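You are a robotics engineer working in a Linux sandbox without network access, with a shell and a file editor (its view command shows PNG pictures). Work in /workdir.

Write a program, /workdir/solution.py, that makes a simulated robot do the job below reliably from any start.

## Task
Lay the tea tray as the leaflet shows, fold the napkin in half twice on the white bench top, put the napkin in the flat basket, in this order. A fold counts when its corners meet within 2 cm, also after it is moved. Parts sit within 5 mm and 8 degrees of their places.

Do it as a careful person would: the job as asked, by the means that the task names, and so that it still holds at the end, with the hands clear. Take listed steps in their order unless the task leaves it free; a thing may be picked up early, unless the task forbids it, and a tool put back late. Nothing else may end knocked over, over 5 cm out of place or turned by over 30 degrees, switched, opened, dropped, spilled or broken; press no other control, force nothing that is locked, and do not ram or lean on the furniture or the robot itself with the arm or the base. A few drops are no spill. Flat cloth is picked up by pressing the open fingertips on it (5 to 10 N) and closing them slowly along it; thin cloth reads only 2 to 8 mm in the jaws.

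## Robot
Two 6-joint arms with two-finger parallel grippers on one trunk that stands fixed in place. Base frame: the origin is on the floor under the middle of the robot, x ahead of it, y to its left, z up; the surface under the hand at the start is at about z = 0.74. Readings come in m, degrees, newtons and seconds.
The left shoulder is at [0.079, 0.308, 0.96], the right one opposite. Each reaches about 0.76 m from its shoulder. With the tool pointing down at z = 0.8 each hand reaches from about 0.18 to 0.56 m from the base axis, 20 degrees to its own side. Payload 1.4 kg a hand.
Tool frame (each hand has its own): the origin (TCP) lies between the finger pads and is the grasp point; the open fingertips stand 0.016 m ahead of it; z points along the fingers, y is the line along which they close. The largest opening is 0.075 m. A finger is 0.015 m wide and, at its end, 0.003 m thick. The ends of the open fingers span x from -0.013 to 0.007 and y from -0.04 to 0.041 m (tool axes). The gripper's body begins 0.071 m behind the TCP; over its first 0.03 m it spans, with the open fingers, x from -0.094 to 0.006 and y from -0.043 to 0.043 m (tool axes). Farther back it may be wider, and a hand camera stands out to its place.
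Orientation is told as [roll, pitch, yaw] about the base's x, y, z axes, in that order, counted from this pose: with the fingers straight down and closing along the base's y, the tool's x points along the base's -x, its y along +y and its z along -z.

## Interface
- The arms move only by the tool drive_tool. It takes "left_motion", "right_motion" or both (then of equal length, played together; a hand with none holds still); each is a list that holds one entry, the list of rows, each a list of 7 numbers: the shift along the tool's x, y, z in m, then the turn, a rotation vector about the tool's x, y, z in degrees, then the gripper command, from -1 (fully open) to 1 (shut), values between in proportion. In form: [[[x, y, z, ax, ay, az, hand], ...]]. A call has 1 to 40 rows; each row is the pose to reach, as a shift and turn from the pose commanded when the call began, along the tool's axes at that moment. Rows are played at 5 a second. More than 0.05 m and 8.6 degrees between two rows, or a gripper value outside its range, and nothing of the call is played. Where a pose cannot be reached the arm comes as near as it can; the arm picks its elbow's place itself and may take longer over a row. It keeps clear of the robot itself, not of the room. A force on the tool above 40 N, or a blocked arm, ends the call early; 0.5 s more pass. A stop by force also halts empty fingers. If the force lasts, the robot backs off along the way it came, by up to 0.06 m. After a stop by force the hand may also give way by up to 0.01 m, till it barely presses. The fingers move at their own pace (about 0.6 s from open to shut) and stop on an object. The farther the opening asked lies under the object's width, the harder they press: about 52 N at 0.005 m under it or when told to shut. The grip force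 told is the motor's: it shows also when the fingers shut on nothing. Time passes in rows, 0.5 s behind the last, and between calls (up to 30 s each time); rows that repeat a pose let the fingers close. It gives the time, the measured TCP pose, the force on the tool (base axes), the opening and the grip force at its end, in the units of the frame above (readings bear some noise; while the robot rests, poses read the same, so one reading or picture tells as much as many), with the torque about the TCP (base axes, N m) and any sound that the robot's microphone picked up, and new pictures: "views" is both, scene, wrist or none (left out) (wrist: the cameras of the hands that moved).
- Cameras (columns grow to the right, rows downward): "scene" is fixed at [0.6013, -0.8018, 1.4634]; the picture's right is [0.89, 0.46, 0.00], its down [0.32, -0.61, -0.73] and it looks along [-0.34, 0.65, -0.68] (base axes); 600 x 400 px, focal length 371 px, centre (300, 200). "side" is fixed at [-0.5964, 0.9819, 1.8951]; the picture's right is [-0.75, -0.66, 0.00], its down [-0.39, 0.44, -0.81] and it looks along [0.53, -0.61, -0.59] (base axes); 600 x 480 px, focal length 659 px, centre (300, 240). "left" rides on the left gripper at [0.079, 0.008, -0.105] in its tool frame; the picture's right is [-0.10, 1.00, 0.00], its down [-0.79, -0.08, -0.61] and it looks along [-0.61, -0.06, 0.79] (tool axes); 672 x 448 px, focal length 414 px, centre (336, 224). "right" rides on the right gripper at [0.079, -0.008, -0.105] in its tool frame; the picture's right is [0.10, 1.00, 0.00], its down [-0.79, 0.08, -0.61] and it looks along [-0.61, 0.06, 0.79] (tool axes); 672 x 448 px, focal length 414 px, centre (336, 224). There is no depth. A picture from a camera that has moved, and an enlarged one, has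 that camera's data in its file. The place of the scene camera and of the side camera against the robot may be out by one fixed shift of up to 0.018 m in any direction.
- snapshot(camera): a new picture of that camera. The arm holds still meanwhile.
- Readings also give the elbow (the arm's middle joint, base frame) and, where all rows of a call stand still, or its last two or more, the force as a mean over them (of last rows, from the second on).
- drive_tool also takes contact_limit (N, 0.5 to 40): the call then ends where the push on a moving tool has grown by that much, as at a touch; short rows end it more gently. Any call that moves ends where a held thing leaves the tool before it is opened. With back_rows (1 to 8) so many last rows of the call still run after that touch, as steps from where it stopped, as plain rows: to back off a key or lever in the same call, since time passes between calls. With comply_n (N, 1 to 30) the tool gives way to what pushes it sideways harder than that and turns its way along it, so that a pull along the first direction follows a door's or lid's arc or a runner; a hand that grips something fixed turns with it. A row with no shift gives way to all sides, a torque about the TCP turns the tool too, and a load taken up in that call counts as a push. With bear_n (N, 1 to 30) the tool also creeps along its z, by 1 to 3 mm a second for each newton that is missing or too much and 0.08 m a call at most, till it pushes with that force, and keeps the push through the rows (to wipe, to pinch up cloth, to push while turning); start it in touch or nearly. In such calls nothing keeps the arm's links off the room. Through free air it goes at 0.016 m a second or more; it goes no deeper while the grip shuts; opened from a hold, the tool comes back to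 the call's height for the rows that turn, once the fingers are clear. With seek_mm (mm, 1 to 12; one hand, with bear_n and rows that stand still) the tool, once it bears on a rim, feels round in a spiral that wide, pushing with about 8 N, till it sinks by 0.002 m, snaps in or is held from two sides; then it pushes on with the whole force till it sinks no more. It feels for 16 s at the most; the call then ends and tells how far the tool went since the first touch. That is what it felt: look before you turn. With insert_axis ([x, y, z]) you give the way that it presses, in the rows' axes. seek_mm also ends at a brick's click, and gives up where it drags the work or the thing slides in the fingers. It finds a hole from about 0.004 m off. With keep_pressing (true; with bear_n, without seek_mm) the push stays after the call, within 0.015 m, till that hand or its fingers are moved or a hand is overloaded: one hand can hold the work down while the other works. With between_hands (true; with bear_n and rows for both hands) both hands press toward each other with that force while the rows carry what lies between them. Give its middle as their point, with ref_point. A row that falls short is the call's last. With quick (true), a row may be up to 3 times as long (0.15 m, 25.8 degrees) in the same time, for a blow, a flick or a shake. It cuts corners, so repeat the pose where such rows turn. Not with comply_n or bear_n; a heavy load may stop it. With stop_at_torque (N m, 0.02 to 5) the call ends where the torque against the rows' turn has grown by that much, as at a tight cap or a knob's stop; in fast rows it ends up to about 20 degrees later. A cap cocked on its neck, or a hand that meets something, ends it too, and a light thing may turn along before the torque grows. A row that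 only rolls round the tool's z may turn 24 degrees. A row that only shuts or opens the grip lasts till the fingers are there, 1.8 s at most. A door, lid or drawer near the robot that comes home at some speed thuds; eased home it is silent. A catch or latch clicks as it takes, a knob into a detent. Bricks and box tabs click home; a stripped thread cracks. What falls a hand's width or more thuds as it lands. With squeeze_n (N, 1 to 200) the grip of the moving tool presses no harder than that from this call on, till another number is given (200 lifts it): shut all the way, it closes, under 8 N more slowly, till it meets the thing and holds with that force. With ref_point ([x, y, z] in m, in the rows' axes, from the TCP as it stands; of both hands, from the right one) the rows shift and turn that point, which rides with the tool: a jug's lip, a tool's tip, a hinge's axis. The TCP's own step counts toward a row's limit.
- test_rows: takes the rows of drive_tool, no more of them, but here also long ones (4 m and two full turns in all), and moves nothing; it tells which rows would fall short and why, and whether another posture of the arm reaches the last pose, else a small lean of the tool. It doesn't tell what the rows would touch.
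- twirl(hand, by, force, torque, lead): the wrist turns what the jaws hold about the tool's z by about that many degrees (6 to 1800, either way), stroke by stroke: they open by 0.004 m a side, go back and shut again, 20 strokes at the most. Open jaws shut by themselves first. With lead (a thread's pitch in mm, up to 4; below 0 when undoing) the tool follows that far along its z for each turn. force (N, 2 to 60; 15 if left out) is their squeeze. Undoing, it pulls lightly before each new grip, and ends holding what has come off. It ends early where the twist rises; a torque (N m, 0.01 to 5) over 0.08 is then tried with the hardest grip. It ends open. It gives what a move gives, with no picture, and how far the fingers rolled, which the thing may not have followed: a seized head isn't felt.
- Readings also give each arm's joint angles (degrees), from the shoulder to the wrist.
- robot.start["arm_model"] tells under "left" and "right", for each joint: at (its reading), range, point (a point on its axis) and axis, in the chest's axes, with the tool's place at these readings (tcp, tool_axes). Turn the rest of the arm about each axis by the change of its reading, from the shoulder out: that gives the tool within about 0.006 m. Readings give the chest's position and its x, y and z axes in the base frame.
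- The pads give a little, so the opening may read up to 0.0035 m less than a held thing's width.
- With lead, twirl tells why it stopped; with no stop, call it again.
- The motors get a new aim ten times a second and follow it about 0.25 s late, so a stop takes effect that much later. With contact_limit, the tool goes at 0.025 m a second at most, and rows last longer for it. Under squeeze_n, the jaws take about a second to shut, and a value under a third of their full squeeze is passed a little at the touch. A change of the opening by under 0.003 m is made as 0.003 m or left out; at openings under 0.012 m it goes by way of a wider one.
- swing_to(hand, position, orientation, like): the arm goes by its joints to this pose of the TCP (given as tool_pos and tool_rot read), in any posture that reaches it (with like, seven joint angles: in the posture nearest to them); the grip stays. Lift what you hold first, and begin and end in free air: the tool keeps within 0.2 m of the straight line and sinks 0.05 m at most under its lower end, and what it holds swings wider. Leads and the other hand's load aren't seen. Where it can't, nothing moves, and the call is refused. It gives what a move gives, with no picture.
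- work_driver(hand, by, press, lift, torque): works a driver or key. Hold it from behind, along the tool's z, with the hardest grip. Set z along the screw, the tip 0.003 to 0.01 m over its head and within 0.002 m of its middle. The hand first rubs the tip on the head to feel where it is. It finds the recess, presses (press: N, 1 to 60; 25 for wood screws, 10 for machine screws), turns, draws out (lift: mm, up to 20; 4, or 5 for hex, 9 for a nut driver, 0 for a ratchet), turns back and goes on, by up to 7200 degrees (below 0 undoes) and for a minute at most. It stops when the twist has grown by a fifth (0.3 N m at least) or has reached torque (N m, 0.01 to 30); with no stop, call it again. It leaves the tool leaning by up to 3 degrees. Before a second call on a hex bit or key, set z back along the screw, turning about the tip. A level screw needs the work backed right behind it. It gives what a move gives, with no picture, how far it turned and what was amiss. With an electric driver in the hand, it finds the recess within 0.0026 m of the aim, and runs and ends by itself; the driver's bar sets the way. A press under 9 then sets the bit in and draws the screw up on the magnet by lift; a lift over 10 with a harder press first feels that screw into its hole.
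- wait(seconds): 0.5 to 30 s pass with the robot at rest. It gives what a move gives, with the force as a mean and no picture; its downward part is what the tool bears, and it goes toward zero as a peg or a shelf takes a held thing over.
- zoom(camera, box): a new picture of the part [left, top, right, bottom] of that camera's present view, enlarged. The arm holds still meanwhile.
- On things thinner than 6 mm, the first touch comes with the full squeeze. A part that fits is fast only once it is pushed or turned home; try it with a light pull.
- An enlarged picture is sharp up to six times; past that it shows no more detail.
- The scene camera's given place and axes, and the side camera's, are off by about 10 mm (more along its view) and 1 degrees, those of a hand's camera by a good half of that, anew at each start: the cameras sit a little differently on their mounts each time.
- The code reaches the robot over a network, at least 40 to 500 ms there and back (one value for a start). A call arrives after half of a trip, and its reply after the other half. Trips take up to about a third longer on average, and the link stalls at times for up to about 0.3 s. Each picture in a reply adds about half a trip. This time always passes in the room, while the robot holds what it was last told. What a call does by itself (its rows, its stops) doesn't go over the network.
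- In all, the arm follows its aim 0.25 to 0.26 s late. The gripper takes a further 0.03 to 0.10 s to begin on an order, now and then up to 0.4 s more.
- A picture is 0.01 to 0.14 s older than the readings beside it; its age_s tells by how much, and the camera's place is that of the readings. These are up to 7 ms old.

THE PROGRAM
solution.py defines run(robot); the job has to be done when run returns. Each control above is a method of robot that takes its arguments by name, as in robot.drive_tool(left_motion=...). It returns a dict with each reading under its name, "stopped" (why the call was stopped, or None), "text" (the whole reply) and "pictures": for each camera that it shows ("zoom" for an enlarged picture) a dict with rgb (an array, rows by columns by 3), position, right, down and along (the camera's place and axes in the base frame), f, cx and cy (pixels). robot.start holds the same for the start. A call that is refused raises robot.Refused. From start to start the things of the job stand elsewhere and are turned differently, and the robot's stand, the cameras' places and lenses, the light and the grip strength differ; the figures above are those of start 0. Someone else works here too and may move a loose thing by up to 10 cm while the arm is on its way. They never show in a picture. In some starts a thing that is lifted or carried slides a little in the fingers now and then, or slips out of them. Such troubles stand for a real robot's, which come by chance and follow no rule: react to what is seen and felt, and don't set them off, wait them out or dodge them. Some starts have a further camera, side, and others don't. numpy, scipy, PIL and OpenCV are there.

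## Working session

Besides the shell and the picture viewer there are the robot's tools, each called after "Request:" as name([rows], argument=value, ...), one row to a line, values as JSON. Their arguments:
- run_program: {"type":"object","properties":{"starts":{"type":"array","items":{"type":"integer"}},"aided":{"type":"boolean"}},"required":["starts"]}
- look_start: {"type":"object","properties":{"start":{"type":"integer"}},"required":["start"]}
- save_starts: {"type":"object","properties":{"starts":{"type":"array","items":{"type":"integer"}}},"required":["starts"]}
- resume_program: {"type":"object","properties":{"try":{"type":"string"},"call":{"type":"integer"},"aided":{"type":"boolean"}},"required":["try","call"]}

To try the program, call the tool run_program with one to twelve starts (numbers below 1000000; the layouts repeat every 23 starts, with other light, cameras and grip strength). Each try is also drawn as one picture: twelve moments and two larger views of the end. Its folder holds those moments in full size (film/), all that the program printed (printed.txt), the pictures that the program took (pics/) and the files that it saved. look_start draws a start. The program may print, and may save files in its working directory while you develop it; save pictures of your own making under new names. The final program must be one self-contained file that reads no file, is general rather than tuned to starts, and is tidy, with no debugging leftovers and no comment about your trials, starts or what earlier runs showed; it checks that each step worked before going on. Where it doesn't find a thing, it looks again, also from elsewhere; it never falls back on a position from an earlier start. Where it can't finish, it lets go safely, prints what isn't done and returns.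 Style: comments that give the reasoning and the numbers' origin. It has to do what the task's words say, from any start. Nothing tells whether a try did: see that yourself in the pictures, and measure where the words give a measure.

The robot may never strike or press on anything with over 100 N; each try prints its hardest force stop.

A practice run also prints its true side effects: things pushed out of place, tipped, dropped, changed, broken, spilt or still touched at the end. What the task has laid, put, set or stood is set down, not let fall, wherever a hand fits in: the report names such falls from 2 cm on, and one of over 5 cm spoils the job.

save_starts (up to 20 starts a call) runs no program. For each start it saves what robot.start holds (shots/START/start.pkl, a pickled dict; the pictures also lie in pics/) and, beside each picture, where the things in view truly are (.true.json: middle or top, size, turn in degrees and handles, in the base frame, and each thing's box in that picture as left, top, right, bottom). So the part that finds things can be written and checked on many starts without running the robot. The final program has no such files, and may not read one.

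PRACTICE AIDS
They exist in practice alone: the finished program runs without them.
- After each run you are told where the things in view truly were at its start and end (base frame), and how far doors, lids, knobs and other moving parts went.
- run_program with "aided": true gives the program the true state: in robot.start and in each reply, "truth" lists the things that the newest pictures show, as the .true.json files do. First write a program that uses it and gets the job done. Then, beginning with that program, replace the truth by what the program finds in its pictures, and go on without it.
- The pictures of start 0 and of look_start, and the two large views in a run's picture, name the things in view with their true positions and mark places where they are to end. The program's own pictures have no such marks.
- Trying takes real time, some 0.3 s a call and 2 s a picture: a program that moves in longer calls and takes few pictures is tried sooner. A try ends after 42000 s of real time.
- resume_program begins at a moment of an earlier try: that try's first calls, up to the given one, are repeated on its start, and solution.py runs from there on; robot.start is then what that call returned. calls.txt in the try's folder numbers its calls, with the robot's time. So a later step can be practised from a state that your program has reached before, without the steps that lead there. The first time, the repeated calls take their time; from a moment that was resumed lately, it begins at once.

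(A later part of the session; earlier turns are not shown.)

```bash
cd /workdir; cat src/50_room.py src/60_survey.py
```

```text
# ---------------------------------------------------------------- keeping clear

def finger_balls():
    """Balls (x, y, z, radius) that fill one finger, in the tool frame with y from its inner face."""
    balls = []
    for z in (0.014, 0.008, 0.001, -0.008, -0.019, -0.032, -0.047, -0.062):
        radius = np.interp(z, [-0.07, -0.051, -0.013, 0.016], [0.026, 0.021, 0.007, 0.003]) / 2
        far = np.interp(z, [-0.065, -0.033, 0.001, 0.016], [-0.09, -0.048, -0.018, -0.0054])
        count = int((0.006 - far) / max(2.5 * radius, 0.008)) + 1
        balls += [(x, radius, z, radius) for x in np.linspace(far + radius, 0.006 - radius, count)]
    return np.array(balls)


FINGER_BALLS = finger_balls()
OPEN_FINGERS = np.vstack([(FINGER_BALLS + [0, FULL_GAP / 2, 0, 0]) * [1, side, 1, 1] for side in (1, -1)])
# The gripper's body, the wrist behind it (0.044 off the TCP) and the camera's rod, with some room to spare.
HAND_BALLS = np.array([(x, y, -0.09, 0.022) for x in (-0.076, -0.044, -0.012) for y in (-0.028, 0, 0.028)]
                      + [(-0.044, 0, z, 0.04) for z in (-0.125, -0.16, -0.2)]
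                      + [(x, 0, -0.116, 0.012) for x in (0.005, 0.025, 0.045, 0.065)])
# The slab that carries the shoulders, as the robot's own reach test bounds it.
SLAB_FRONT, SLAB_TOP, SLAB_HALF = 0.15, 0.85, 0.52
# From the camera toward the middle of what the fingers leave free of its picture (tool axes).
SIGHT_LINE = np.array([-0.454, 0.0, 0.891])
RISES = (0, 0.008, 0.016, 0.028, 0.042, 0.06, 0.085, 0.12, 0.16)


def arm_balls(arm, q, gap):
    """Balls that fill the arm from its elbow on: (centres, radii), the fingers' first."""
    place, axes, joints = arm.true_chain(q)
    finger = FINGER_BALLS + [0, gap / 2, 0, 0]
    camera = np.r_[arm.mount - 0.009 * arm.mount_axes[:, 2], 0.017]
    hand = np.vstack([finger, finger * [1, -1, 1, 1], HAND_BALLS, camera])
    motor = joints[5] + 0.065 * unit(cross(cross(axes[:, 2], joints[4] - joints[5]), axes[:, 2])) + 0.03 * -axes[:, 2]
    links = np.vstack([motor, np.linspace(joints[3], joints[2], 6), np.linspace(joints[2], joints[1], 6)[1:4]])
    return np.vstack([place + hand[:, :3] @ axes.T, links]), np.r_[hand[:, 3], np.full(len(links), 0.045)]


def rim_points(landmark, half, top):
    """Points along the top of a landmark's rectangular rim."""
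    t = np.linspace(-1, 1, 60)
    square = np.vstack([np.c_[t, 0 * t + side][:, ::way] for side in (-1, 1) for way in (-1, 1)])
    return np.c_[landmark.place[:2] + square * half @ landmark.axes[:2, :2].T, np.full(len(square), top)]


class Room:
    """What is known to stand on the bench, and the ways round it."""

    def __init__(self, body):
        self.body, self.parts = body, []
        self.tray = self.basket = None
        self.leaflet = Leaflet([0.63, 0.0, BENCH], 0.0, 1.0)
        self.unknown = 0.08        # up to this height anything may stand, till the parts are found
        self.label_known = False   # whether the tin's turn has been read off an edge of its label
        self.cloth = None          # the napkin's outline as it was last seen
        self.napkin = None         # a frame in the middle of where the napkin should be now

    def others(self, part):
        return [other for other in self.parts if other is not part]

    def note_label(self, tin, view, others=()):
        self.label_known |= read_label(tin, view, others, guess=not self.label_known)

    def gauge(self, arm, near=(), alone=False, touching=False):
        """A function that tells the least distance of the arm (posture, opening) from everything.

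        The parts in `near` are being worked on and may come 8 mm closer. `alone` leaves the other arm out,
        and `touching` lets the fingers come down on the bench.
        """
        things = [part.at(part.kind.shape.skin) for part in self.parts if part not in near and part is not arm.load]
        things += [rim_points(thing, half, top) for thing, half, top
                   in ((self.tray, TRAY_HALF, TRAY_RIM), (self.basket, BASKET_HALF, BASKET_RIM)) if thing]
        trees = [(cKDTree(np.vstack(points)), allowance) for points, allowance
                 in ((things, 0.0), ([part.at(part.kind.shape.skin) for part in near], 0.008)) if points]
        other = self.body.other(arm)
        other_centres, other_radii = arm_balls(other, other.goal, other.jaws)
        fingers, ground = 2 * len(FINGER_BALLS), BENCH + self.unknown
        load = arm.load and arm.held[0] + arm.load.kind.shape.skin[::3] @ arm.held[1].T

        def clearance(q, gap):
            centres, radii = arm_balls(arm, q, gap)
            distances = [] if alone else [(cdist(centres, other_centres) - radii[:, None] - other_radii).min() - 0.01]
            centres, radii = centres[:-3], radii[:-3]
            distances.append((centres[fingers:, 2] - radii[fingers:]).min() - ground)
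            distances += [] if touching else [centres[:, 2].min() - ground + 0.012]
            if load is not None:
                place, axes = arm.pose(q)
                centres, radii = np.vstack([centres, place + load @ axes.T]), np.r_[radii, np.zeros(len(load))]
            for gaps in (from_trunk(centres), self.leaflet.distance(centres),
                         *(tree.query(centres, distance_upper_bound=0.1)[0] + more for tree, more in trees)):
                distances.append((gaps - radii).min())
            # The robot refuses to bring the camera or the open fingers near its trunk, and goes by its readings in that.
            place, axes = arm.chain(q)[:2]
            guarded = np.vstack([OPEN_FINGERS, np.r_[MOUNTS[arm.side][0], 0.006]])
            return min(*distances, (from_trunk(place + guarded[:, :3] @ axes.T) - guarded[:, 3]).min() - 0.02)
        return clearance

    def route(self, arm, goal, gap, near=()):
        """Postures from where the arm is to `goal` that keep clear, or None.

        A part may slip from the fingers, so it stays upright and as low as it can: each 25 mm
        above its lower end counts as much as going the way once more.
        """
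        clearance = self.gauge(arm, near)
        ends = [(arm.pose(q)[0], clearance(q, gap) - 0.002) for q in (arm.goal, goal)]

        def clear(q):
            # 15 mm all round, or what the two ends leave while the hand is near them.
            return q is not None and clearance(q, gap) > min(
                0.015, *(space + 0.1 * apart(arm.pose(q)[0], end) for end, space in ends))
        best, least = None, np.inf
        for bow in (0, 0.04, -0.04, 0.08, -0.08, 0.13, -0.13, 0.2, -0.2):
            stations = sweep(arm, arm.goal, goal, bow)
            places = np.array([place for place, _, _ in stations])
            steps = np.linalg.norm(np.gradient(places, axis=0), axis=1) + 1e-3
            rises, cost = [], steps.sum()
            for step, (place, axes, seed) in zip(steps, stations):
                if cost < least:
                    rises.append(next((rise for rise in RISES if clear(drawn_in(arm, place + rise * UP, axes, seed))), np.inf))
                    cost += step * rises[-1] / (0.025 if arm.load else 0.2)
            if cost < least:
                track = over_rises(arm, stations, rises, goal)
                if track and all(map(clear, track)):
                    best, least = track, cost
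        return best

    def follow(self, arm, track, step=0.04, gap=None, **options):
        """Move through postures in free air."""
        if not self.body.play({arm: paced(arm, track, step)}, None if gap is None else {arm: gap}, **options):
            self.body.renew_aim(arm)
            raise Trouble(f'the {arm.side} arm was stopped on its way')

    def go(self, arm, goal, gap=FULL_GAP, near=()):
        """Take the empty hand to a posture; False if there is no clear way."""
        track = self.route(arm, goal, max(gap, arm.jaws), near)
        if track:
            self.follow(arm, track, gap=gap)
        return bool(track)

    def park(self, arm):
        """Take the hand up and out to its own side."""
        goal = arm.solve(np.array([0.22, 0.55 * arm.sign, 1.02]), hand_axes(0.9 * arm.sign, 0.3))
        if abs(goal - arm.goal).max() > 0.2 and not self.go(arm, goal):
            raise Trouble(f'no way to take the {arm.side} arm aside')

    def peer(self, arm, spot, yaw, tilt, distance):
        """A picture of a spot, from as near to this direction (degrees) and distance as can be, or None."""
        clearance = self.gauge(arm)
        options = product((0, 15, -15, 35, -35), (0, 8, -8, 16, 26, 36), (1, 0.88, 1.12, 0.76, 1.3))
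        for swing, lean, share in sorted(options, key=lambda o: abs(o[0]) / 2 + abs(o[1]) + 60 * abs(o[2] - 1)):
            axes = hand_axes(rad(yaw + swing), rad(tilt + lean))
            goal = arm.solve(spot - axes @ (share * distance * SIGHT_LINE + arm.mount), axes)
            try:
                if goal is not None and goal[2] > EASY_ELBOW and clearance(goal, FULL_GAP) > 0.02 and self.go(arm, goal):
                    return self.body.look(arm)
            except Trouble:
                break
        return None


def from_trunk(points):
    """Distance of points from the slab and the two shoulder posts on it."""
    x, y, z = points.T
    beyond = np.maximum(np.c_[x - SLAB_FRONT, abs(y) - SLAB_HALF, z - SLAB_TOP], 0)
    return np.minimum(np.linalg.norm(beyond, axis=1), np.maximum(np.hypot(x - 0.06, abs(y) - 0.3) - 0.06, z - 1.02))


def drawn_in(arm, place, axes, seed):
    """The posture for a pose; where reach runs out, the hand draws back toward the shoulder. None if that fails."""
    there = arm.pose(seed)
    if np.allclose(there[0], place, atol=1e-4) and np.allclose(there[1], axes, atol=1e-3):
        return seed
    back = -flat(arm.bearing(place)[0])
    postures = (arm.solve(place + by * back, axes, seed) for by in (0, 0.008, 0.02, 0.04, 0.07, 0.11))
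    return next((q for q in postures if q is not None and q[2] > min(seed[2], EASY_ELBOW) - 0.03), None)


def lifted(arm, q, z):
    """Postures that raise the TCP to a height, as far as it will go."""
    (place, axes), track = arm.pose(q), [q]
    for height in np.linspace(place[2], z, int((z - place[2]) / 0.015) + 2)[1:] if z > place[2] + 0.002 else ():
        higher = drawn_in(arm, at_height(place, height), axes, track[-1])
        track += [] if higher is None else [higher]
    return track


def sweep(arm, start, end, bow):
    """Stations (place, axes, posture near it) on the joints' way, bowed aside in a half ellipse that deep."""
    p, far = arm.pose(start)[0], arm.pose(end)[0]
    aside = flat(heading(far - p) + np.pi / 2)
    count = int(max((np.linalg.norm(far - p) + 2 * abs(bow)) / 0.02, abs(end - start).max() / 0.12)) + 3
    stations = []
    for angle in np.linspace(0, np.pi, count):
        q = start + (end - start) * (angle / np.pi + (1 - np.cos(angle)) / 2) / 2
        place, axes = arm.pose(q)
        if arm.load:
            place, axes = at_height(place, min(p[2], far[2])), turn(cross(axes @ arm.held[1][:, 2], UP)) @ axes
        stations.append((place + bow * np.sin(angle) * aside, axes, q))
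    return stations


def over_rises(arm, stations, rises, goal):
    """A track, in steps of 0.06 rad at most, that passes each station and its neighbours that high up, or None."""
    index = np.arange(len(rises))
    heights = np.array([place[2] for place, _, _ in stations]) + rises
    heights[[0, -1]] = np.maximum(heights[[0, -1]], [arm.pose(q)[0][2] for q in (arm.goal, goal)])
    if arm.load or max(rises) > 0:
        heights = (heights - 0.025 * np.maximum(abs(index - index[:, None]) - 1, 0)).max(axis=1)
    corners = [drawn_in(arm, at_height(place, z), axes, seed) for (place, axes, seed), z in zip(stations, heights)]
    if any(q is None for q in corners):
        return None
    return filled(lifted(arm, arm.goal, heights[0]) + corners[1:-1] + lifted(arm, goal, heights[-1])[::-1], 0.06)


# ---------------------------------------------------------------- the survey

WORK_AREA = (0.19, -0.80), (0.86, 0.74)
# Looks over the left half of the bench, mirrored for the right: spot (x, y), yaw, tilt, distance.
# The first four cover it; the others see it from elsewhere.
OVERVIEW = [(0.32, 0.33, 0, 0, 0.38), (0.52, 0.50, 10, 12, 0.40), (0.54, 0.16, -10, 12, 0.40), (0.66, 0.34, 0, 22, 0.42),
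            (0.36, 0.14, -40, 5, 0.38), (0.36, 0.54, 40, 5, 0.38), (0.58, 0.26, -45, 18, 0.40),
            (0.58, 0.46, 45, 18, 0.40), (0.62, 0.02, -20, 25, 0.40), (0.66, 0.62, 25, 25, 0.42)]
# Looks at a landmark (yaw, tilt, distance) that turn the wrist's three joints enough to tell their errors apart.
ROUND_LOOKS = [(0, 0, 0.34), (70, 0, 0.33), (-70, 0, 0.33), (40, 12, 0.35), (-40, 12, 0.35), (100, 10, 0.33),
               (-100, 10, 0.33)]
SIDE_LOOKS = [(45, 15, 0.42), (80, 20, 0.45), (110, 20, 0.45)]


def overview(room, arm, looks):
    views = (room.peer(arm, np.array([x, arm.sign * y, BENCH]), arm.sign * yaw, tilt, distance)
             for x, y, yaw, tilt, distance in looks)
    return [view for view in views if view]


def looks_everywhere(room, looks):
    views = []
    for arm in room.body.arms:
        room.park(room.body.other(arm))
        views += overview(room, arm, looks)
    return views


def looks_at(room, spot, swings, tilt, distance, arm=None):
    """Pictures of a spot by this hand or the nearer one, from these directions off its straight way there, as asked for."""
    arm = arm or min(room.body.arms, key=lambda arm: arm.bearing(spot)[1])
    room.park(room.body.other(arm))
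    ahead = np.degrees(arm.bearing(spot)[0])
    yield from filter(None, (room.peer(arm, spot, ahead + swing, tilt, distance) for swing in swings))


def sightings_of(landmark, views, turned=15):
    """What these views tell of a landmark that is known only roughly, if they show enough of it."""
    found = []
    for view in views:
        score, seen = landmark.search(view, np.degrees(landmark.yaw) + np.arange(-turned, turned + 1, 5))
        try:
            if score > 0.45:
                found.append(seen.sight(view)._replace(landmark=landmark))
        except Trouble:
            pass
    return found


def note_move(room, landmark, place, yaw):
    """Note a new pose of the basket, or of the tray with what stands on it."""
    before, riders = copy(landmark), [part for part in room.parts if not off_tray(room, part.place)]
    landmark.__init__(*place[:2], yaw)
    for part in riders if landmark is room.tray else ():
        part.place = landmark.place + landmark.axes @ before.local(part.place)
        part.axes = landmark.axes @ before.axes.T @ part.axes


def was_moved(room, landmark):
    """Look whether someone has moved the tray or the basket; if so, note where it is now."""
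    for view in looks_at(room, landmark.place, (0, 45, -45, 90, -90), 0, 0.36):
        for sighting in sightings_of(landmark, [view.without(room.parts)], 40):
            axes = view.axes @ sighting.seen.axes.T
            place, yaw = view.place - axes @ sighting.seen.place, heading(axes[:, 0])
            trace('LANDMARK', type(landmark).__name__, ((place - landmark.place) * 1e3).round(1), round(np.degrees(wrapped(yaw - landmark.yaw)), 1))
            if apart(place, landmark.place) < 0.008 and abs(wrapped(yaw - landmark.yaw)) < rad(3):
                return False
            note_move(room, landmark, place, yaw)
            return True
    trace('LANDMARK unseen')
    return False


def calibrate(room, arm, kind, worst):
    """Find the landmark on an arm's side of the bench and calibrate the arm by it; gives it and the views taken.

    A sighting that misfits by over 3 times its expected error is left out; over `worst`, the landmark has moved.
    """
    room.park(room.body.other(arm))
    views = []
    for looks in (OVERVIEW[:4], OVERVIEW[4:]):
        views += overview(room, arm, looks)
        score, landmark = max((kind.search(view) for view in views), key=lambda match: match[0])
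        if score > 0.62:
            break
    if score < 0.5:
        raise Trouble(f'the {kind.__name__.lower()} is not to be seen')
    close = [view for view in (room.peer(arm, landmark.place, *look) for look in ROUND_LOOKS) if view]
    # The tray ties the second arm into the first one's frame.
    across_bench = [view for view in (room.peer(arm, room.tray.place, *look) for look in SIDE_LOOKS if room.tray) if view]
    views += close + across_bench
    find_mount(arm, views)
    for view in views:
        view.recalibrate()
    sightings = sightings_of(landmark, close) + sightings_of(room.tray, across_bench)
    while len(sightings) >= 3:
        # Across the bench the arm is stretched, and gives half as much again.
        misfits = fit_arm(arm, sightings, [landmark]) / [1 if one.landmark is landmark else 1.5 for one in sightings]
        trace('calibrate', arm.side, len(close), len(across_bench), misfits.round(1))
        if misfits.max() < 3:
            for view in views:
                view.recalibrate()
            return landmark, views
        if misfits.max() > worst:
            break
        del sightings[misfits.argmax()]
    raise Trouble(f'the {arm.side} arm could not be calibrated')


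def find_parts(room, views):
    """Find the seven parts, looking again from elsewhere if one is not seen twice over."""
    for looks in (OVERVIEW[4:], OVERVIEW[:4], ()):
        # The teapot comes first, as bits of it look like its lid.
        parts = []
        for kind, count in ((TEAPOT, 1), (TIN, 1), (CUP, 3), (LID, 1), (STRAINER, 1)):
            parts += agreed_parts(kind, views, *WORK_AREA, BENCH, parts)[:count]
        if len(parts) == 7 and min(part.score for part in parts) > 0.55:
            break
        views = views + looks_everywhere(room, looks)
    if len(parts) < 7:
        raise Trouble('not all parts of the tea set are to be seen')
    room.parts, room.unknown = parts, 0.0
    tin = parts[1]
    for view in views:
        seek_label(room, tin, view)


def seek_label(room, tin, view):
    """Unless the tin's turn is known, learn what this view tells of it."""
    if view and not room.label_known and view.inside(view.pixels(tin.middle)):
        seen = tin.fitted(view, standing(TIN), room.others(tin))
        if seen.score > 0.7:
            room.note_label(seen, view, room.others(tin))
            tin.axes = seen.axes


def calibrate_both(room):
    """Calibrate both arms in one frame; gives the views taken."""
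    for worst in (8, 8, np.inf):
        try:
            room.tray = room.basket = None
            room.tray, left_views = calibrate(room, room.body.left, Tray, worst)
            room.basket, right_views = calibrate(room, room.body.right, Basket, worst)
            if was_moved(room, room.tray):
                raise Trouble('the tray, which ties the arms together, was moved meanwhile')
            return left_views + right_views
        except Trouble as trouble:
            print(f'Trying again: {trouble}.')
    raise Trouble('the arms could not be calibrated')


def survey(room):
    """Calibrate the arms and find everything on the bench."""
    for arm in room.body.arms:
        room.body.renew_aim(arm)
    views = calibrate_both(room)
    room.leaflet = Leaflet.search(views)
    find_parts(room, views)
    with suppress(Trouble):
        room.napkin = Sheet(Cloth(room, views[:4] + [view for view in views if view.arm is room.body.right][:4], BENCH).middle, 0.0)
```

```bash
cd /workdir; cat src/70_tray.py
```

```text
# ---------------------------------------------------------------- laying the tray

# Where a part belongs: on a ring of the tray, or at `offset` from the foot of its `host`, the teapot.
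# `turned` parts must also face the way the tray does. It waits `hover` above that and is let go at `drop`.
Seat = namedtuple('Seat', 'ring turned host offset hover drop', defaults=(0, False, None, 0, 0.028, 0.0))
TEAPOT_SEAT = Seat(0, turned=True)
Hold = namedtuple('Hold', 'cost axes')
Hop = namedtuple('Hop', 'cost arm pick_axes spot put_axes')

YAWS = rad(np.arange(0, 360, 15))
TILTS = (0, 8, 16, 24, 32, 40, 46, 52, 58, 64)
# Seen at a slant, an error in height shows as one in place; so a part is seated by a steep hand.
STEEP_TILTS = TILTS[:4]
HOVER = 0.065
CARRY_STEP = 0.028
# How far a part may sit off in the fingers (ahead, sideways, up): the jaws centre it, but it can swing between them.
IN_HAND = np.array([0.004, 0.001, 0.004, 0.02, 0.06, 0.05])


def seat_pose(room, part, seat):
    """The part as it is to stand in the end."""
    place = seat.host.place + seat.offset if seat.host else room.tray.ring(seat.ring)
    return Part(part.kind, place, room.tray.axes if seat.turned else about_z(part.yaw))


def grip_place(part, axes):
    return part.at(part.kind.grip.height * UP) - part.kind.grip.ahead * axes[:, 2]


def open_for(part, margin=0.012):
    return min(FULL_GAP, part.kind.grip.width + 2 * margin)


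def holds(room, arm, part, pose, tilts, gap, near=(), rise=0.0):
    """The ways in which an arm can hold a part at a pose and `rise` above it, by tilt and yaw in the part's frame."""
    kept = room.parts
    room.parts = room.others(part) + [pose]
    clearance = room.gauge(arm, [pose, *near], alone=True)
    room.parts = kept
    found = {}
    for tilt, (index, yaw) in product(tilts, enumerate(YAWS)):
        axes = hand_axes(pose.yaw + yaw, rad(tilt))
        place = grip_place(pose, axes)
        there = arm.solve(place, axes)
        before = None if there is None else arm.solve(place - HOVER * axes[:, 2], axes, there)
        if before is None or rise and arm.solve(place + rise * UP, axes, there) is None:
            continue
        space = min(clearance(q, gap) for q in (there, (there + before) / 2, before))
        if space > 0.003:
            slack = min(np.minimum(q - arm.low, arm.high - q).min() for q in (there, before))
            found[tilt, index] = Hold(tilt / 30 + 150 * max(0, 0.016 - space) + 8 * max(0, 0.25 - slack)
                                      + 2 * max(0, EASY_ELBOW - there[2]) + 0.15 * abs(there[5]), axes)
    return found


def best_hop(room, arm, part, picks, spot, tilts, turned, near=()):
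    """The best way to take the part to a spot with one of these holds, or None."""
    puts = holds(room, arm, part, spot, sorted({tilt for tilt, _ in picks} & set(tilts)), open_for(part, 0.005), near, 0.05)
    hops = [Hop(pick.cost + put.cost + 0.1 * abs(turn_of(put.axes @ pick.axes.T)[2]), arm, pick.axes, spot, put.axes)
            for (tilt, yaw), pick in picks.items() for (put_tilt, put_yaw), put in puts.items()
            if tilt == put_tilt and (yaw == put_yaw or not turned)]
    return min(hops, key=lambda hop: hop.cost, default=None)


def free_spots(room, part, arm):
    """Places on the bench where a part can wait for the left hand, the handiest first."""
    spots = np.insert(grid_over([0.29, -0.16], [0.54, 0.6], 0.03).reshape(-1, 2), 2, BENCH, axis=1)
    space = np.min([np.linalg.norm((spots - other.place)[:, :2], axis=1) - other.kind.shape.radius
                    for other in room.others(part)]
                   + [(abs(thing.local(spots)[:, :2]) - half).max(axis=1)
                      for thing, half in ((room.tray, TRAY_HALF), (room.basket, BASKET_HALF))], axis=0) - part.kind.shape.radius
    carry = np.linalg.norm(spots - part.place, axis=1)
    reach = np.array([[one.bearing(spot)[1] for one in (room.body.left, arm)] for spot in spots])
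    cost = carry + 6 * np.maximum(reach - [0.42, 0.52], 0).sum(axis=1) + 10 * np.maximum(0.08 - space, 0)
    return [spots[i] for i in np.argsort(cost) if space[i] > 0.03 and carry[i] > 0.05]


def plan_hop(room, part, seat):
    """The next move of a part (None if there is none), and whether it ends in the seat or only on the way there."""
    if off_tray(room, part.place):
        part.place = at_height(part.place, BENCH)
    # At the low knob of the lid, a greater tilt than 46 degrees brings the hand's camera down to the bench.
    tilts = [tilt for tilt in TILTS if tilt <= 46 or part.kind is not LID]
    picks = {arm: holds(room, arm, part, part, tilts, open_for(part), hosts(room, seat)) for arm in room.body.arms}
    goal = seat_pose(room, part, seat)
    hops = [best_hop(room, arm, part, picks[arm], goal, STEEP_TILTS, seat.turned, hosts(room, seat)) for arm in picks]
    hops = [hop for hop in hops if hop]
    if hops and min(hop.cost for hop in hops) < 4.5:
        return min(hops, key=lambda hop: hop.cost), True
    for arm in sorted(picks, key=lambda arm: min((hold.cost for hold in picks[arm].values()), default=np.inf)):
        for place in free_spots(room, part, arm)[:24:4] if picks[arm] else ():
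            hop = best_hop(room, arm, part, picks[arm], Part(part.kind, place, about_z(part.yaw)), TILTS, False)
            if hop:
                return hop, False
    return (hops[0], True) if hops else (None, False)


def hosts(room, seat):
    """The parts that something in this seat rests on."""
    return [part for part in room.parts if seat.host and part.kind in (TEAPOT, STRAINER)
            and apart(part.place, seat.host.place) < 0.01]


def glide(room, arm, place, axes, step=0.015, **options):
    """Move the hand in a straight line."""
    track = straight(arm, arm.goal, place, axes)
    if track is None:
        raise Trouble(f'the {arm.side} arm does not reach that far')
    room.follow(arm, track, step, **options)


def set_jaws(room, arm, gap, **options):
    room.body.play({arm: [arm.goal] * 2}, {arm: gap}, **options)


def as_seen(room, part):
    """What shows of a part, and the parts that may hide it: on the teapot just its top, which nothing hides."""
    if part.place[2] < TRAY_FLOOR + 0.015:
        return part, room.others(part)
    return Part(FLANGE if part.kind is STRAINER else part.kind, part.place, part.axes), []


def look_at(room, view, part, shift, height):
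    """Correct a standing part's place by a fresh picture; False if it is not about there."""
    shown, others = as_seen(room, part)
    seen = shown.fitted(view, standing(part.kind, shift, height), others, reach=shift)
    if seen.score < 0.7:
        found = search_parts(part.kind, view, part.place - 0.045, part.place + 0.045, part.place[2], others)
        seen = max(found + [seen], key=lambda one: one.score)
    trace('look', part.kind.name, round(seen.score, 2), ((seen.place - part.place) * 1e3).round(1))
    # Seen from low down, the lid's dome mirrors the bench, and half of its outline is lost.
    if seen.score < (0.3 if part.kind is LID else 0.5):
        return False
    if part.kind is TIN:
        seen.axes = part.axes
        room.label_known &= apart(seen.place, part.place) < 0.012
        room.note_label(seen, view, others)
    part.become(seen)
    return True


def find_again(room, part):
    """Look for a part: where it should be, then round that place, then all over the bench and the tray."""
    room.unknown = 0.08
    try:
        near = looks_at(room, part.middle, (0, 45, -45), 5, 0.3)
        views = list(islice(near, 1))
        if views and look_at(room, views[0], part, 0.012, 0.004):
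            return
        room.label_known &= part.kind is not TIN
        levels = (*WORK_AREA, BENCH), (room.tray.place - 0.16, room.tray.place + 0.16, TRAY_FLOOR)
        for looks in (None, OVERVIEW[:4], OVERVIEW[4:]):
            views += looks_everywhere(room, looks) if looks else near
            found = [one for level in levels for one in agreed_parts(part.kind, views, *level, room.others(part))]
            if found and max(one.score for one in found) > 0.55:
                part.become(max(found, key=lambda one: one.score))
                return
    finally:
        room.unknown = 0.0
    raise Trouble(f'the {part.kind.name} is not to be seen')


def find_label(room, tin):
    """Look at the tin from its sides till an edge of the label is seen."""
    if not room.label_known:
        for view in looks_at(room, tin.middle, (60, -60, 0, 100, -100), 20, 0.24):
            seek_label(room, tin, view)
            if room.label_known:
                break


def pick_up(room, part, hop):
    """Take a part and lift it a little; False if it turns out to stand elsewhere."""
    arm, axes, gap, planned = hop.arm, hop.pick_axes, open_for(part), part.place
    room.park(room.body.other(arm))
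    hover = arm.solve(grip_place(part, axes) - HOVER * axes[:, 2], axes)
    if hover is None or not room.go(arm, hover, gap, [part]):
        raise Trouble(f'no clear way to the {part.kind.name}')
    if not look_at(room, room.body.look(arm), part, 0.012, 0.004):
        raise Trouble(f'the {part.kind.name} is not where it was')
    if apart(part.place, planned) > 0.025:
        return False
    glide(room, arm, grip_place(part, axes) - 0.035 * axes[:, 2], axes)
    room.body.settle([arm], 0.0015, 2)
    planned = part.place
    if not look_at(room, room.body.look(arm), part, 0.006, 0.003) or apart(part.place, planned) > 0.01:
        raise Trouble(f'the {part.kind.name} is not where it was')
    glide(room, arm, grip_place(part, axes), axes, 0.006)
    room.body.settle([arm], 0.001, 3)
    set_jaws(room, arm, 0.0, squeeze_n=part.kind.grip.squeeze)
    place, axes = arm.pose()
    trace('grip', part.kind.name, arm.gap, ((place - grip_place(part, axes)) * 1e3).round(1))
    # The jaws have drawn the part to their middle.
    part.place = part.place + axes[:, 1] * (axes[:, 1] @ (place - grip_place(part, axes)))
    arm.load, arm.held = part, ((part.place - place) @ axes, axes.T @ part.axes)
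    arm.way_back = hop._replace(spot=copy(part), put_axes=hop.pick_axes)
    check_grip(arm)
    room.follow(arm, lifted(arm, arm.goal, place[2] + Seat().hover), 0.012)
    return True


def check_grip(arm):
    """The pads give by up to 3.5 mm, so the opening reads that much under the width."""
    if not -0.007 < arm.gap - arm.load.kind.grip.width < 0.003:
        raise Trouble(f'the {arm.load.kind.name} is not in the fingers')


def carried(arm, q=None):
    place, axes = arm.pose(q)
    return Part(arm.load.kind, place + axes @ arm.held[0], axes @ arm.held[1])


def look_at_load(room, arm):
    """Measure how the part sits in the fingers, as it may have slid; gives the picture."""
    check_grip(arm)
    view, expected = room.body.look(arm), carried(arm)
    leeway = IN_HAND * [1, 1, 1, 1, 1, 1 if expected.kind is TEAPOT else 0.02]
    frame = about_z(heading(arm.pose()[1][:, 1]) - np.pi / 2)
    seen = expected.fitted(view, leeway, reach=0.004, frame=frame)
    if seen.score < 0.8:
        seen = max(seen, expected.fitted(view, 3 * leeway, reach=0.012, frame=frame), key=lambda one: one.score)
    trace('load', round(seen.score, 2), ((seen.place - expected.place) * 1e3).round(1),
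          np.degrees(turn_of(seen.axes @ expected.axes.T)).round(1))
    if seen.score > 0.45:
        if seen.kind is TIN:
            room.note_label(seen, view)
        place, axes = arm.pose(view.q)
        arm.held = (seen.place - place) @ axes, axes.T @ seen.axes
    arm.load.become(carried(arm))
    return view


def hand_for(arm, place, axes, yaw=None):
    """The tool pose, near these axes, that has the held part upright at a place (and facing `yaw`)."""
    lean = cross(axes @ arm.held[1][:, 2], UP)
    axes = turn(lean) @ axes
    if yaw is not None:
        axes = about_z(wrapped(yaw - heading(axes @ arm.held[1][:, 0]))) @ axes
    return place - axes @ arm.held[0], axes


def seat_in(room, view, part, seat):
    """Where this picture shows the seat, which takes the arm's remaining error out; None if it does not tell."""
    if seat.host:
        covers = [Part(FLANGE, other.place) for other in hosts(room, seat) if other.kind is STRAINER and other is not part]
        seen = seat.host.fitted(view, standing(TEAPOT, 0.005, 0.0015), [part, *covers], reach=0.005)
        trace('host', round(seen.score, 2), ((seen.place - seat.host.place) * 1e3).round(1))
        return seen.place + seat.offset if seen.score > 0.3 else None
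    for shown in (view.without(room.parts, 1), view):
        with suppress(Trouble):
            seen = room.tray.sight(shown, np.array([0.005, 0.005, 0.0015, 0.005, 0.005, 0.008])).seen
            place = view.place + view.axes @ seen.axes.T @ (room.tray.local(room.tray.ring(seat.ring)) - seen.place)
            trace('ring', ((place - room.tray.ring(seat.ring)) * 1e3).round(1), '' if shown is not view else 'bare')
            return place
    trace('ring unseen')
    return None


def put_down(room, part, hop, seat, wary=False):
    """Carry the held part low over the bench to a spot, or to its seat, and set it down there.

    If `wary`, it gives up on a seat that does not show within the arm's own error, 7 mm, of where it should be.
    """
    arm, place, axes = hop.arm, hop.spot.place, hop.put_axes
    yaw = hop.spot.yaw if seat and seat.turned else None
    hover, drop = (seat.hover, seat.drop) if seat else (Seat().hover, 0.0)
    look_at_load(room, arm)
    goal = arm.solve(*hand_for(arm, place + hover * UP, axes, yaw))
    track = None if goal is None else room.route(arm, goal, arm.gap)
    if not track:
        raise Trouble(f'no clear way for the {part.kind.name}')
    room.follow(arm, track, CARRY_STEP)
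    # Over a seat the hand looks, comes nearer, and looks again.
    for height in (hover - 0.007 if seat.host else 0.010,) * 2 if seat else (0.010,):
        view = look_at_load(room, arm)
        seen = seat and seat_in(room, view, part, seat)
        place = place if seen is None else seen
        glide(room, arm, *hand_for(arm, place + height * UP, axes, yaw))
        room.body.settle([arm], 0.0008, 3)
    if seat and (wary or seat.host) and place is hop.spot.place or wary and apart(place, hop.spot.place) > 0.007:
        raise Trouble(f'the place of the {part.kind.name} is not where it was')
    trace('before', ((carried(arm).place - place) * 1e3).round(1))
    # The joints' friction leads the hand astray on the way down, so it is set right once more just short of the end.
    glide(room, arm, *hand_for(arm, place + (drop + 0.004) * UP, axes, yaw), 0.005)
    room.body.settle([arm], 0.0008, 2)
    glide(room, arm, *hand_for(arm, place + drop * UP, axes, yaw), 0.004)
    trace('down', ((carried(arm).place - place) * 1e3).round(1), arm.force)
    release(room, arm, hop.spot.place[2])


def release(room, arm, level):
    """Open the fingers a little and draw them off the part, which then stands on that level."""
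    part, (place, axes) = arm.load, arm.pose(arm.goal)
    part.become(Part(part.kind, at_height(carried(arm).place, level), about_z(carried(arm).yaw)))
    set_jaws(room, arm, open_for(part, 0.005))
    arm.load = None
    glide(room, arm, place - HOVER * axes[:, 2], axes)


def sits_right(room, part, seat, views, share):
    """Whether the first of these pictures that shows part and seat has it within a share of the task's tolerance."""
    for view in views:
        goal = seat_in(room, view, part, seat)
        if goal is not None:
            break
    else:
        raise Trouble(f'the place of the {part.kind.name} is not to be seen')
    shown, others = as_seen(room, part)
    lean = 0.04 if seat.host else 1e-3
    seen = Part(shown.kind, goal, part.axes).fitted(
        view, np.array([0.005, 0.005, 0.001, lean, lean, 0.1 if part.kind is TEAPOT else 1e-3]), others, reach=0.005)
    if seen.score < 0.4:
        trace('CHECK', part.kind.name, round(seen.score, 2))
        raise Trouble(f'the {part.kind.name} is not in its place')
    part.become(Part(part.kind, seat_pose(room, part, seat).place + seen.place - goal, about_z(seen.yaw)))
    if part.kind is TIN:
        room.label_known = False
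        seek_label(room, part, view)
        find_label(room, part)
    off, lean = apart(seen.place, goal), np.degrees(np.arccos(min(1.0, seen.axes[2, 2])))
    askew = abs(np.degrees(wrapped(part.yaw - room.tray.yaw))) * seat.turned
    trace('CHECK', part.kind.name, round(seen.score, 2), ((seen.place - goal) * 1e3).round(1), round(lean, 1), round(askew, 1))
    # The task allows 5 mm and 8 degrees. The teapot's neck centres what lies level in it.
    return max(off / 0.005, lean / 8, askew / 8) < (0.9 if seat.host else share)


def put_back(room, arm):
    """Return a held part to where it was taken from or, failing that, set it down where it is."""
    try:
        put_down(room, arm.load, arm.way_back, None)
    except Trouble:
        if arm.load:
            foot, (place, axes) = carried(arm).place, arm.pose()
            level = TRAY_FLOOR if (abs(room.tray.local(foot)[:2]) < TRAY_HALF).all() else BENCH
            with suppress(Trouble):
                if arm.gap > 0.5 * arm.load.kind.grip.width:
                    glide(room, arm, place - (foot[2] - level) * UP, axes, 0.005, contact_limit=18)
            release(room, arm, level)


def back_off(room):
    """After trouble: set down what is still held, and draw both hands up."""
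    for arm in room.body.arms:
        room.body.renew_aim(arm)
        if arm.load:
            put_back(room, arm)
        room.follow(arm, lifted(arm, arm.goal, BENCH + 0.13), 0.02)


def draw_near(room, part):
    """Hook the shut fingers over the lid's knob and draw it toward the robot.

    With its camera to one side the hand can lean farther, and so reach farther, than it can for a grip.
    """
    arm = min(room.body.arms, key=lambda arm: arm.bearing(part.place)[1])
    way, clearance = arm.bearing(part.place)[0], room.gauge(arm, [part], alone=True, touching=True)
    # With the fingertips here, the lower finger's back rests on the knob's far edge, 10 mm from its end.
    hook = 0.017 * flat(way) + 0.025 * UP
    for lean, spin in product((58, 62, 66, 70), (90, -90)) if part.kind is LID else ():
        pinch = Pinch(arm, part.place + hook, way, rad(lean), 0.0, rad(spin))
        q = pinch.posture()
        if q is not None and q[2] > TIGHT_ELBOW and clearance(q, 0.0) > 0.002:
            break
    else:
        raise Trouble(f'no hand can get hold of the {part.kind.name}')
    room.park(room.body.other(arm))
    hover(room, pinch.backed(0.06), 0.04)
    room.body.settle([arm], 0.002, 2)
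    if not look_at(room, room.body.look(arm), part, 0.012, 0.004):
        raise Trouble('the lid is not where it was')
    pinch = pinch._replace(tips=part.place + hook)
    change_jaws(room, [pinch.backed(0.04).shifted(0.012 * UP)], 0.0)
    move(room, [raised([pinch], 0.012)], 0.008)
    room.body.settle([arm], 0.0015, 3)
    move(room, [[pinch]], 0.004)
    move(room, [[pinch]], rows=5, pushes={arm: np.linspace(0.5, 2.5, 5)})
    trace('hook', lean, (arm.tips() - pinch.tips) * 1e3, arm.force, np.degrees(arm.q[2]))
    move(room, [[pinch.shifted(-0.06 * flat(way))]], 0.005, pushes={arm: 2.5})
    trace('drawn', (arm.tips() - arm.pinch.tips) * 1e3, arm.force)
    move(room, [[arm.pinch]], rows=5, pushes={arm: np.linspace(2, 0, 5)})
    move(room, [raised([arm.pinch], 0.03)], 0.008)
    part.place = part.place - 0.055 * flat(way)


def check_teapot(room, seat):
    """See that the teapot, which is to take a part, is still in its own seat, or bring it back with what it holds."""
    inside = [part for part in hosts(room, seat) if part is not seat.host]
    room.parts = [part for part in room.parts if part not in inside]
    try:
        find_again(room, seat.host)
        if apart(seat.host.place, room.tray.ring(TEAPOT_SEAT.ring)) > 0.008:
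            bring(room, seat.host, TEAPOT_SEAT)
    finally:
        for part in inside:
            part.place = at_height(seat.host.place, part.place[2])
        room.parts += inside


def bring(room, part, seat):
    """Move a part to its seat, hop by hop, till a picture shows it sitting right."""
    seatings, troubles, lost, views = 0, 0, False, []
    for _ in range(14):
        try:
            if lost:
                back_off(room)
                was_moved(room, room.tray)
                find_again(room, part)
                if seat.host and part.place[2] < TRAY_RIM:
                    check_teapot(room, seat)
            lost = False
            if views or np.linalg.norm(part.place - seat_pose(room, part, seat).place) < 0.012:
                seatings += 1
                views = chain(views, looks_at(room, part.middle, (0, 50, -50), 0, 0.24))
                if sits_right(room, part, seat, views, min(0.55 + 0.12 * seatings, 0.9)):
                    return
            if part.kind is TIN:
                find_label(room, part)
            hop, final = plan_hop(room, part, seat)
            if not hop:
                draw_near(room, part)
                lost = True
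                continue
            trace('HOP', part.kind.name, hop.arm.side, final, round(hop.cost, 1), hop.spot.place.round(3),
                  [(int(np.degrees(heading(a[:, 1]))) - 90, int(np.degrees(np.arccos(-a[2, 2])) + .5)) for a in (hop.pick_axes, hop.put_axes)])
            views = []
            if pick_up(room, part, hop):
                # The seat may have been moved, unless the tray has just been looked at after trouble.
                put_down(room, part, hop, seat if final else None, final and not troubles)
                views = [room.body.look(hop.arm)] if final else []
        except Trouble as trouble:
            print(f'Trying again: {trouble}.')
            troubles, lost, views = troubles + 1, True, []
            if troubles > 5:
                break
    raise Trouble(f'the {part.kind.name} could not be put in its place')


def lay_tray(room):
    """The leaflet's steps: teapot, strainer, lid, tin, and the three cups."""
    teapot, tin, *cups, lid, strainer = room.parts
    bring(room, teapot, TEAPOT_SEAT)
    # The flange (35 mm up) rests on the neck (66 mm); the fingertips reach 8 mm below it.
    bring(room, strainer, Seat(host=teapot, offset=0.031 * UP, hover=0.046, drop=0.009))
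    # The lid's rim (6 mm up) rests on the flange's top (36.5 mm).
    bring(room, lid, Seat(host=teapot, offset=strainer.place - teapot.place + 0.0305 * UP, hover=0.02))
    bring(room, tin, Seat(1, turned=True))
    # From the left to the right, so that no cup has to be carried over another.
    cups.sort(key=lambda cup: -cup.place[1])
    for cup, ring in zip(cups, sorted((2, 3, 4), key=lambda ring: -room.tray.ring(ring)[1])):
        bring(room, cup, Seat(ring))
```

```bash
cd /workdir; cat src/82_pinch.py src/90_run.py
```

```text
# ---------------------------------------------------------------- hands at the cloth

class Pinch(namedtuple('Pinch', 'arm tips way lean tilt spin')):
    """A hand at the cloth, known by the middle of its fingertips.

    From straight down the fingers lean toward the compass direction `way` and tilt to the left of it.
    With a spin of 90 degrees about themselves, either way round, they close along `way`.
    """

    @property
    def axes(self):
        return about_z(self.way) @ turn([0, -self.lean, 0]) @ turn([self.tilt, 0, 0]) @ FINGERS_DOWN @ about_z(self.spin)

    def shifted(self, by):
        return self._replace(tips=self.tips + by)

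    def backed(self, by):
        return self.shifted(-by * self.axes[:, 2])

    def opened(self, gap):
        """Where the hand is once it has opened this far with its lower finger staying put."""
        across_jaws = self.axes[:, 1]
        return self.shifted(gap / 2 * np.sign(across_jaws[2]) * across_jaws)

    def toward(self, other, share):
        return Pinch(self.arm, *(a + share * (b - a) for a, b in zip(self[1:], other[1:])))

    def posture(self, seed=None):
        return self.arm.solve(self.tips - FINGERTIP * self.axes[:, 2], self.axes, seed)

    def reached(self, seed):
        """The posture, with the fingers leaning outward by as much as a bent elbow demands."""
        level = flat(self.arm.bearing(self.tips)[0] - np.pi / 2)
        for lean in rad(np.arange(0, 25, 2)):
            axes = turn(lean * level) @ self.axes
            q = self.arm.solve(self.tips - FINGERTIP * axes[:, 2], axes, seed)
            if q is not None and q[2] > TIGHT_ELBOW:
                return q
        q = self.posture(seed)
        if q is None:
            raise Trouble(f'the {self.arm.side} arm does not reach that far')
        return q


# A pinch that the cloth calls for; the changes of its way, lean, tilt and spin (degrees) that the cloth
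# puts up with; the opening; and a function that gives the other pinches that go with it.
Station = namedtuple('Station', 'pinch leeway gap company', defaults=(((), (), (), ()), 0.0, lambda pinch: []))
Plan = namedtuple('Plan', 'cost stages')
NO_PLAN = Plan(np.inf, None)
TIGHT_ELBOW = rad(31)


def strain(value, easy, limit):
    """A cost that grows from 0, where a value is easy, to 3 at its limit, and has no end beyond that."""
    share = (value - easy) / (limit - easy)
    return np.inf if share > 1 else 3 * max(0.0, share) ** 2


class Planner:
    """Picks, within the stations' leeway, pinches that the arms reach with ease and that keep them clear."""

    def __init__(self, room):
        self.room = room
        self.gauges = {arm: room.gauge(arm, alone=True, touching=True) for arm in room.body.arms}

    def fit(self, station, change):
        """The station's pinch with a change, what it costs the arm, and the balls that fill the arm."""
        pinch = Pinch(*station.pinch[:2], *(np.array(station.pinch[2:]) + rad(change)))
        cost, balls = 0.0, []
        for one in [pinch] + station.company(pinch):
            q = one.posture()
            if q is None or q[2] < TIGHT_ELBOW:
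                return pinch, np.inf, None
            play = np.minimum(q - one.arm.low, one.arm.high - q).min()
            cost = max(cost, strain(q[2], EASY_ELBOW + 0.1, TIGHT_ELBOW) + strain(play, rad(12), rad(1))
                       + strain(self.gauges[one.arm](q, station.gap), 0.02, 0.002))
            balls.append(arm_balls(one.arm, q, station.gap))
        return pinch, cost, [np.concatenate(column) for column in zip(*balls)]

    def choose(self, stage, changes_before, limit):
        """The cheapest pinches for one stage: (cost, pinches, their changes). Ten degrees of change cost 1."""
        offers = [[((abs(change).sum() + abs(change - before).sum() / 2) / 10, change, cache(partial(self.fit, station, change)))
                   for change in np.array(list(product(*((0, *more) for more in station.leeway))))]
                  for station, before in zip(stage, changes_before)]
        best = limit, None, None
        for offer in sorted(product(*offers), key=lambda offer: sum(cost for cost, _, _ in offer)):
            costs, changes, fits = zip(*offer)
            if sum(costs) >= best[0]:
                break
            pinches, strains, balls = zip(*(fit() for fit in fits))
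            cost = sum(costs) + sum(strains)
            if cost < best[0] and len(balls) == 2:
                (one, radii), (other, other_radii) = balls
                cost += strain((cdist(one, other) - radii[:, None] - other_radii).min(), 0.018, 0.004)
            if cost < best[0]:
                best = cost, list(pinches), changes
        return best

    def arrange(self, stages, limit=np.inf):
        """A plan, cheaper than `limit`, for stages that each hold a station for one hand or for both."""
        total, chosen, changes = 0.0, [], {}
        for stage in stages:
            arms = [station.pinch.arm for station in stage]
            cost, pinches, new = self.choose(stage, [changes.get(arm, 0) for arm in arms], limit - total)
            if not pinches:
                return NO_PLAN
            total, chosen = total + cost, chosen + [pinches]
            changes.update(zip(arms, new))
        return Plan(total, chosen)


def move(room, stages, step=0.012, rows=None, **options):
    """Move the hands together through stages, each a pinch for every hand, by `step` a row or in so many rows a stage."""
    tracks = {pinch.arm: [pinch.arm.goal] for pinch in stages[0]}
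    for before, after in zip([[arm.pinch for arm in tracks]] + stages, stages):
        count = rows or 1 + int(max(max(np.linalg.norm(b.tips - a.tips) / step, np.linalg.norm(turn_of(b.axes @ a.axes.T)) / rad(6))
                                    for a, b in zip(before, after)))
        for (a, b), row in product(zip(before, after), range(count)):
            tracks[a.arm].append(a.toward(b, (row + 1) / count).reached(tracks[a.arm][-1]))
    if not room.body.play({arm: track[1:] for arm, track in tracks.items()}, cloth=True, **options):
        raise Trouble('a hand was stopped at the napkin')
    for pinch in stages[-1]:
        pinch.arm.pinch = pinch


def raised(pinches, by):
    return [pinch.shifted(by * UP) for pinch in pinches]


def hover(room, pinch, gap):
    """Take the open hand to a pinch by a clear way."""
    goal = pinch.posture()
    if goal is None or not room.go(pinch.arm, goal, gap):
        raise Trouble(f'no clear way for the {pinch.arm.side} hand to the napkin')
    pinch.arm.pinch = pinch


def feel_bench(arm, height):
    """The middle of the fingertips is known to be this far above the bench: take the arm's error in height out."""
    arm.shift = arm.shift - (arm.tips()[2] - BENCH - height) * UP


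def change_jaws(room, pinches, gap):
    """Go to these pinches while the opening changes in step, by 8 mm a row."""
    count = 2 + int(abs(gap - pinches[0].arm.jaws) / 0.008)
    move(room, [pinches], rows=count, gaps={pinch.arm: np.linspace(pinch.arm.jaws, gap, count + 1)[1:] for pinch in pinches})


def shut(room, pinches, pushes=None):
    """Shut the jaws slowly, which a low squeeze does, and then hard."""
    for _ in range(4):
        move(room, [pinches], rows=1, gaps={pinch.arm: 0.0 for pinch in pinches}, pushes=pushes, squeeze_n=30)
        trace('slow', *[round(pinch.arm.gap * 1e3, 1) for pinch in pinches])
        if all(pinch.arm.gap < 0.006 for pinch in pinches):
            break
    move(room, [pinches], rows=3, pushes=pushes, squeeze_n=200)


def check_cloth(pinches, least=0.0007):
    """The jaws read 1.1 mm on one ply and 1.6 to 2.2 mm on two."""
    for pinch in pinches:
        if pinch.arm.gap < least:
            raise Trouble(f'the {pinch.arm.side} hand has not got hold of the napkin')


def let_go(room, pinches, gap=0.016):
    """Open just enough, and draw the fingers out along themselves."""
    wide = [pinch.opened(gap) for pinch in pinches]
    change_jaws(room, wide, gap)
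    move(room, [[pinch.backed(0.05) for pinch in wide]], 0.008)


def feel_cloth(pinches):
    """The fingertips rest on the cloth, a millimetre above these pinches."""
    for pinch in pinches:
        feel_bench(pinch.arm, pinch.tips[2] - BENCH + 0.001)


def press(room, pinches, force):
    """Press the fingertips on the cloth till the force reads right; gives the pushes for that."""
    pushes = {pinch.arm: 0.0 for pinch in pinches}
    for _ in range(4):
        more = {arm: np.clip(push + force - arm.force[2], 0, 20) for arm, push in pushes.items()}
        feel_cloth(pinches)
        for pinch in pinches:
            pinch.arm.goal, pinch.arm.pinch = pinch.posture(pinch.arm.goal), pinch
        move(room, [pinches], rows=5, pushes={arm: np.interp(range(1, 6), [0, 3], [pushes[arm], more[arm]]) for arm in more})
        pushes = more
        if all(abs(arm.force[2] - force) < 1.5 for arm in pushes):
            break
    feel_cloth(pinches)
    return pushes


def lean_on(room, pinches, gap, force):
    """Bring the open hands straight down on the cloth and press; gives the pushes."""
    for pinch in raised(pinches, 0.05):
        hover(room, pinch, gap)
    check_unmoved(room, room.body.right)
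    move(room, [raised(pinches, 0.025)])
    room.body.settle([pinch.arm for pinch in pinches], 0.001, 3)
    move(room, [raised(pinches, -0.004)], 0.004)
    return press(room, pinches, force)


def pinch_shut(room, pinches, gap, pushes, least=0.0007):
    """Shut the jaws, which press on the cloth, and take the pressure off."""
    shut(room, pinches, pushes)
    try:
        check_cloth(pinches, least)
    except Trouble:
        # Opening under pressure smooths a ridge out again.
        move(room, [pinches], rows=6, gaps={arm: np.linspace(0.01, gap, 6) for arm in pushes}, pushes=pushes)
        raise
    finally:
        move(room, [pinches], rows=3, pushes={arm: np.linspace(push, 0, 4)[1:] for arm, push in pushes.items()})
    feel_cloth(pinches)


def astride(pinch, gap):
    """The open hand that shuts to this pinch with its lower fingertip keeping its height."""
    return pinch.shifted(gap / 2 * abs(pinch.axes[2, 1]) * UP)


def crease_company(gap, pinch):
    beside = astride(pinch, gap).shifted(-0.02 * flat(pinch.way))
    return [astride(pinch, gap), beside, beside.shifted(0.04 * UP)]


def take_crease(room, pinch, gap, run_up):
    """Grip a crease without pressing on it, which would shift the layers: the lower finger skims the bench.

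    With `run_up` the hand advances as it shuts, so that the upper finger comes nearly straight down
    and does not drag the top layer of a crease that stands high.
    """
    over, beside, above = crease_company(gap, pinch)
    hover(room, above, gap)
    check_unmoved(room, pinch.arm)
    move(room, [raised([beside], 0.008)])
    room.body.settle([pinch.arm], 0.001, 3)
    move(room, [raised([beside], -0.007)] * 2, 0.004)
    feel_bench(pinch.arm, over.tips[2] - pinch.tips[2])
    way_in = [raised([beside], 0.005), raised([beside], 0.002)] if run_up else [*(raised([one], 0.022) for one in (beside, over)), [over]]
    move(room, way_in, 0.008)
    room.body.settle([pinch.arm], 0.001, 3)
    change_jaws(room, [pinch], 0.012)
    shut(room, [pinch])
    check_cloth([pinch])


def deeper(pinch, attempt):
    """Each new attempt at a crease bites 3 mm deeper."""
    return pinch.shifted(0.003 * attempt * flat(pinch.way))


def set_cloth_down(room):
    """After trouble: lower the shut hands together till one is 35 mm over the bench, clear of any rim, and open them."""
    arms = [arm for arm in room.body.arms if arm.jaws == 0 and not arm.load]
    for arm in arms:
        room.body.renew_aim(arm)
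    drop = min((arm.tips()[2] - BENCH - 0.035 for arm in arms), default=0.0)
    tracks = {arm: straight(arm, arm.goal, arm.pose(arm.goal)[0] - drop * UP, arm.pose(arm.goal)[1]) for arm in arms}
    if drop > 0 and all(tracks.values()):
        room.body.play(tracks, cloth=True, contact_limit=20)
    if arms:
        room.body.play({arm: [arm.goal] * 3 for arm in arms}, {arm: 0.03 for arm in arms})


# ---------------------------------------------------------------- the job

def work_napkin(room, step, folds, worked):
    """Do a step that starts from so many folds, again if need be, till the napkin's outline shows that it worked."""
    for attempt in range(4):
        if room.cloth.folds != folds:
            raise Trouble('the napkin does not lie in the shape that this step needs')
        try:
            step(room, attempt)
        except Trouble as trouble:
            print(f'Trying again: {trouble}.')
            set_cloth_down(room)
            back_off(room)
        # Folded, the cloth's edges stand about 5 mm high.
        find_napkin(room, BENCH + 0.005)
        if worked(room.cloth):
            return
    raise Trouble('four attempts did not do it')


def fold_napkin(room):
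    find_napkin(room, BENCH + 0.001)
    work_napkin(room, first_fold, 0, lambda cloth: cloth.folds == 1)
    work_napkin(room, second_fold, 1, lambda cloth: cloth.folds == 2)


def put_napkin_away(room):
    # An edge may lean on the basket's wall.
    work_napkin(room, stow, 2, lambda cloth: cloth.folds == 2 and abs(room.basket.local(cloth.outline)[:, :2]).max() < BASKET_HALF + 0.01)


def run(robot):
    room = Room(Body(robot))
    steps = [(survey, 'finding the things'), (lay_tray, 'laying the tea tray'), (fold_napkin, 'folding the napkin twice'),
             (put_napkin_away, 'putting the napkin in the basket')]
    try:
        while steps:
            steps[0][0](room)
            del steps[0]
    except Exception as trouble:
        print(f'Giving up: {trouble}.')
    finally:
        print('Not done: ' + ', '.join(name for _, name in steps) + '.' if steps else 'All done.')
        for leave in (set_cloth_down, back_off, *(partial(Room.park, arm=arm) for arm in room.body.arms)):
            with suppress(Exception):
                leave(room)
```

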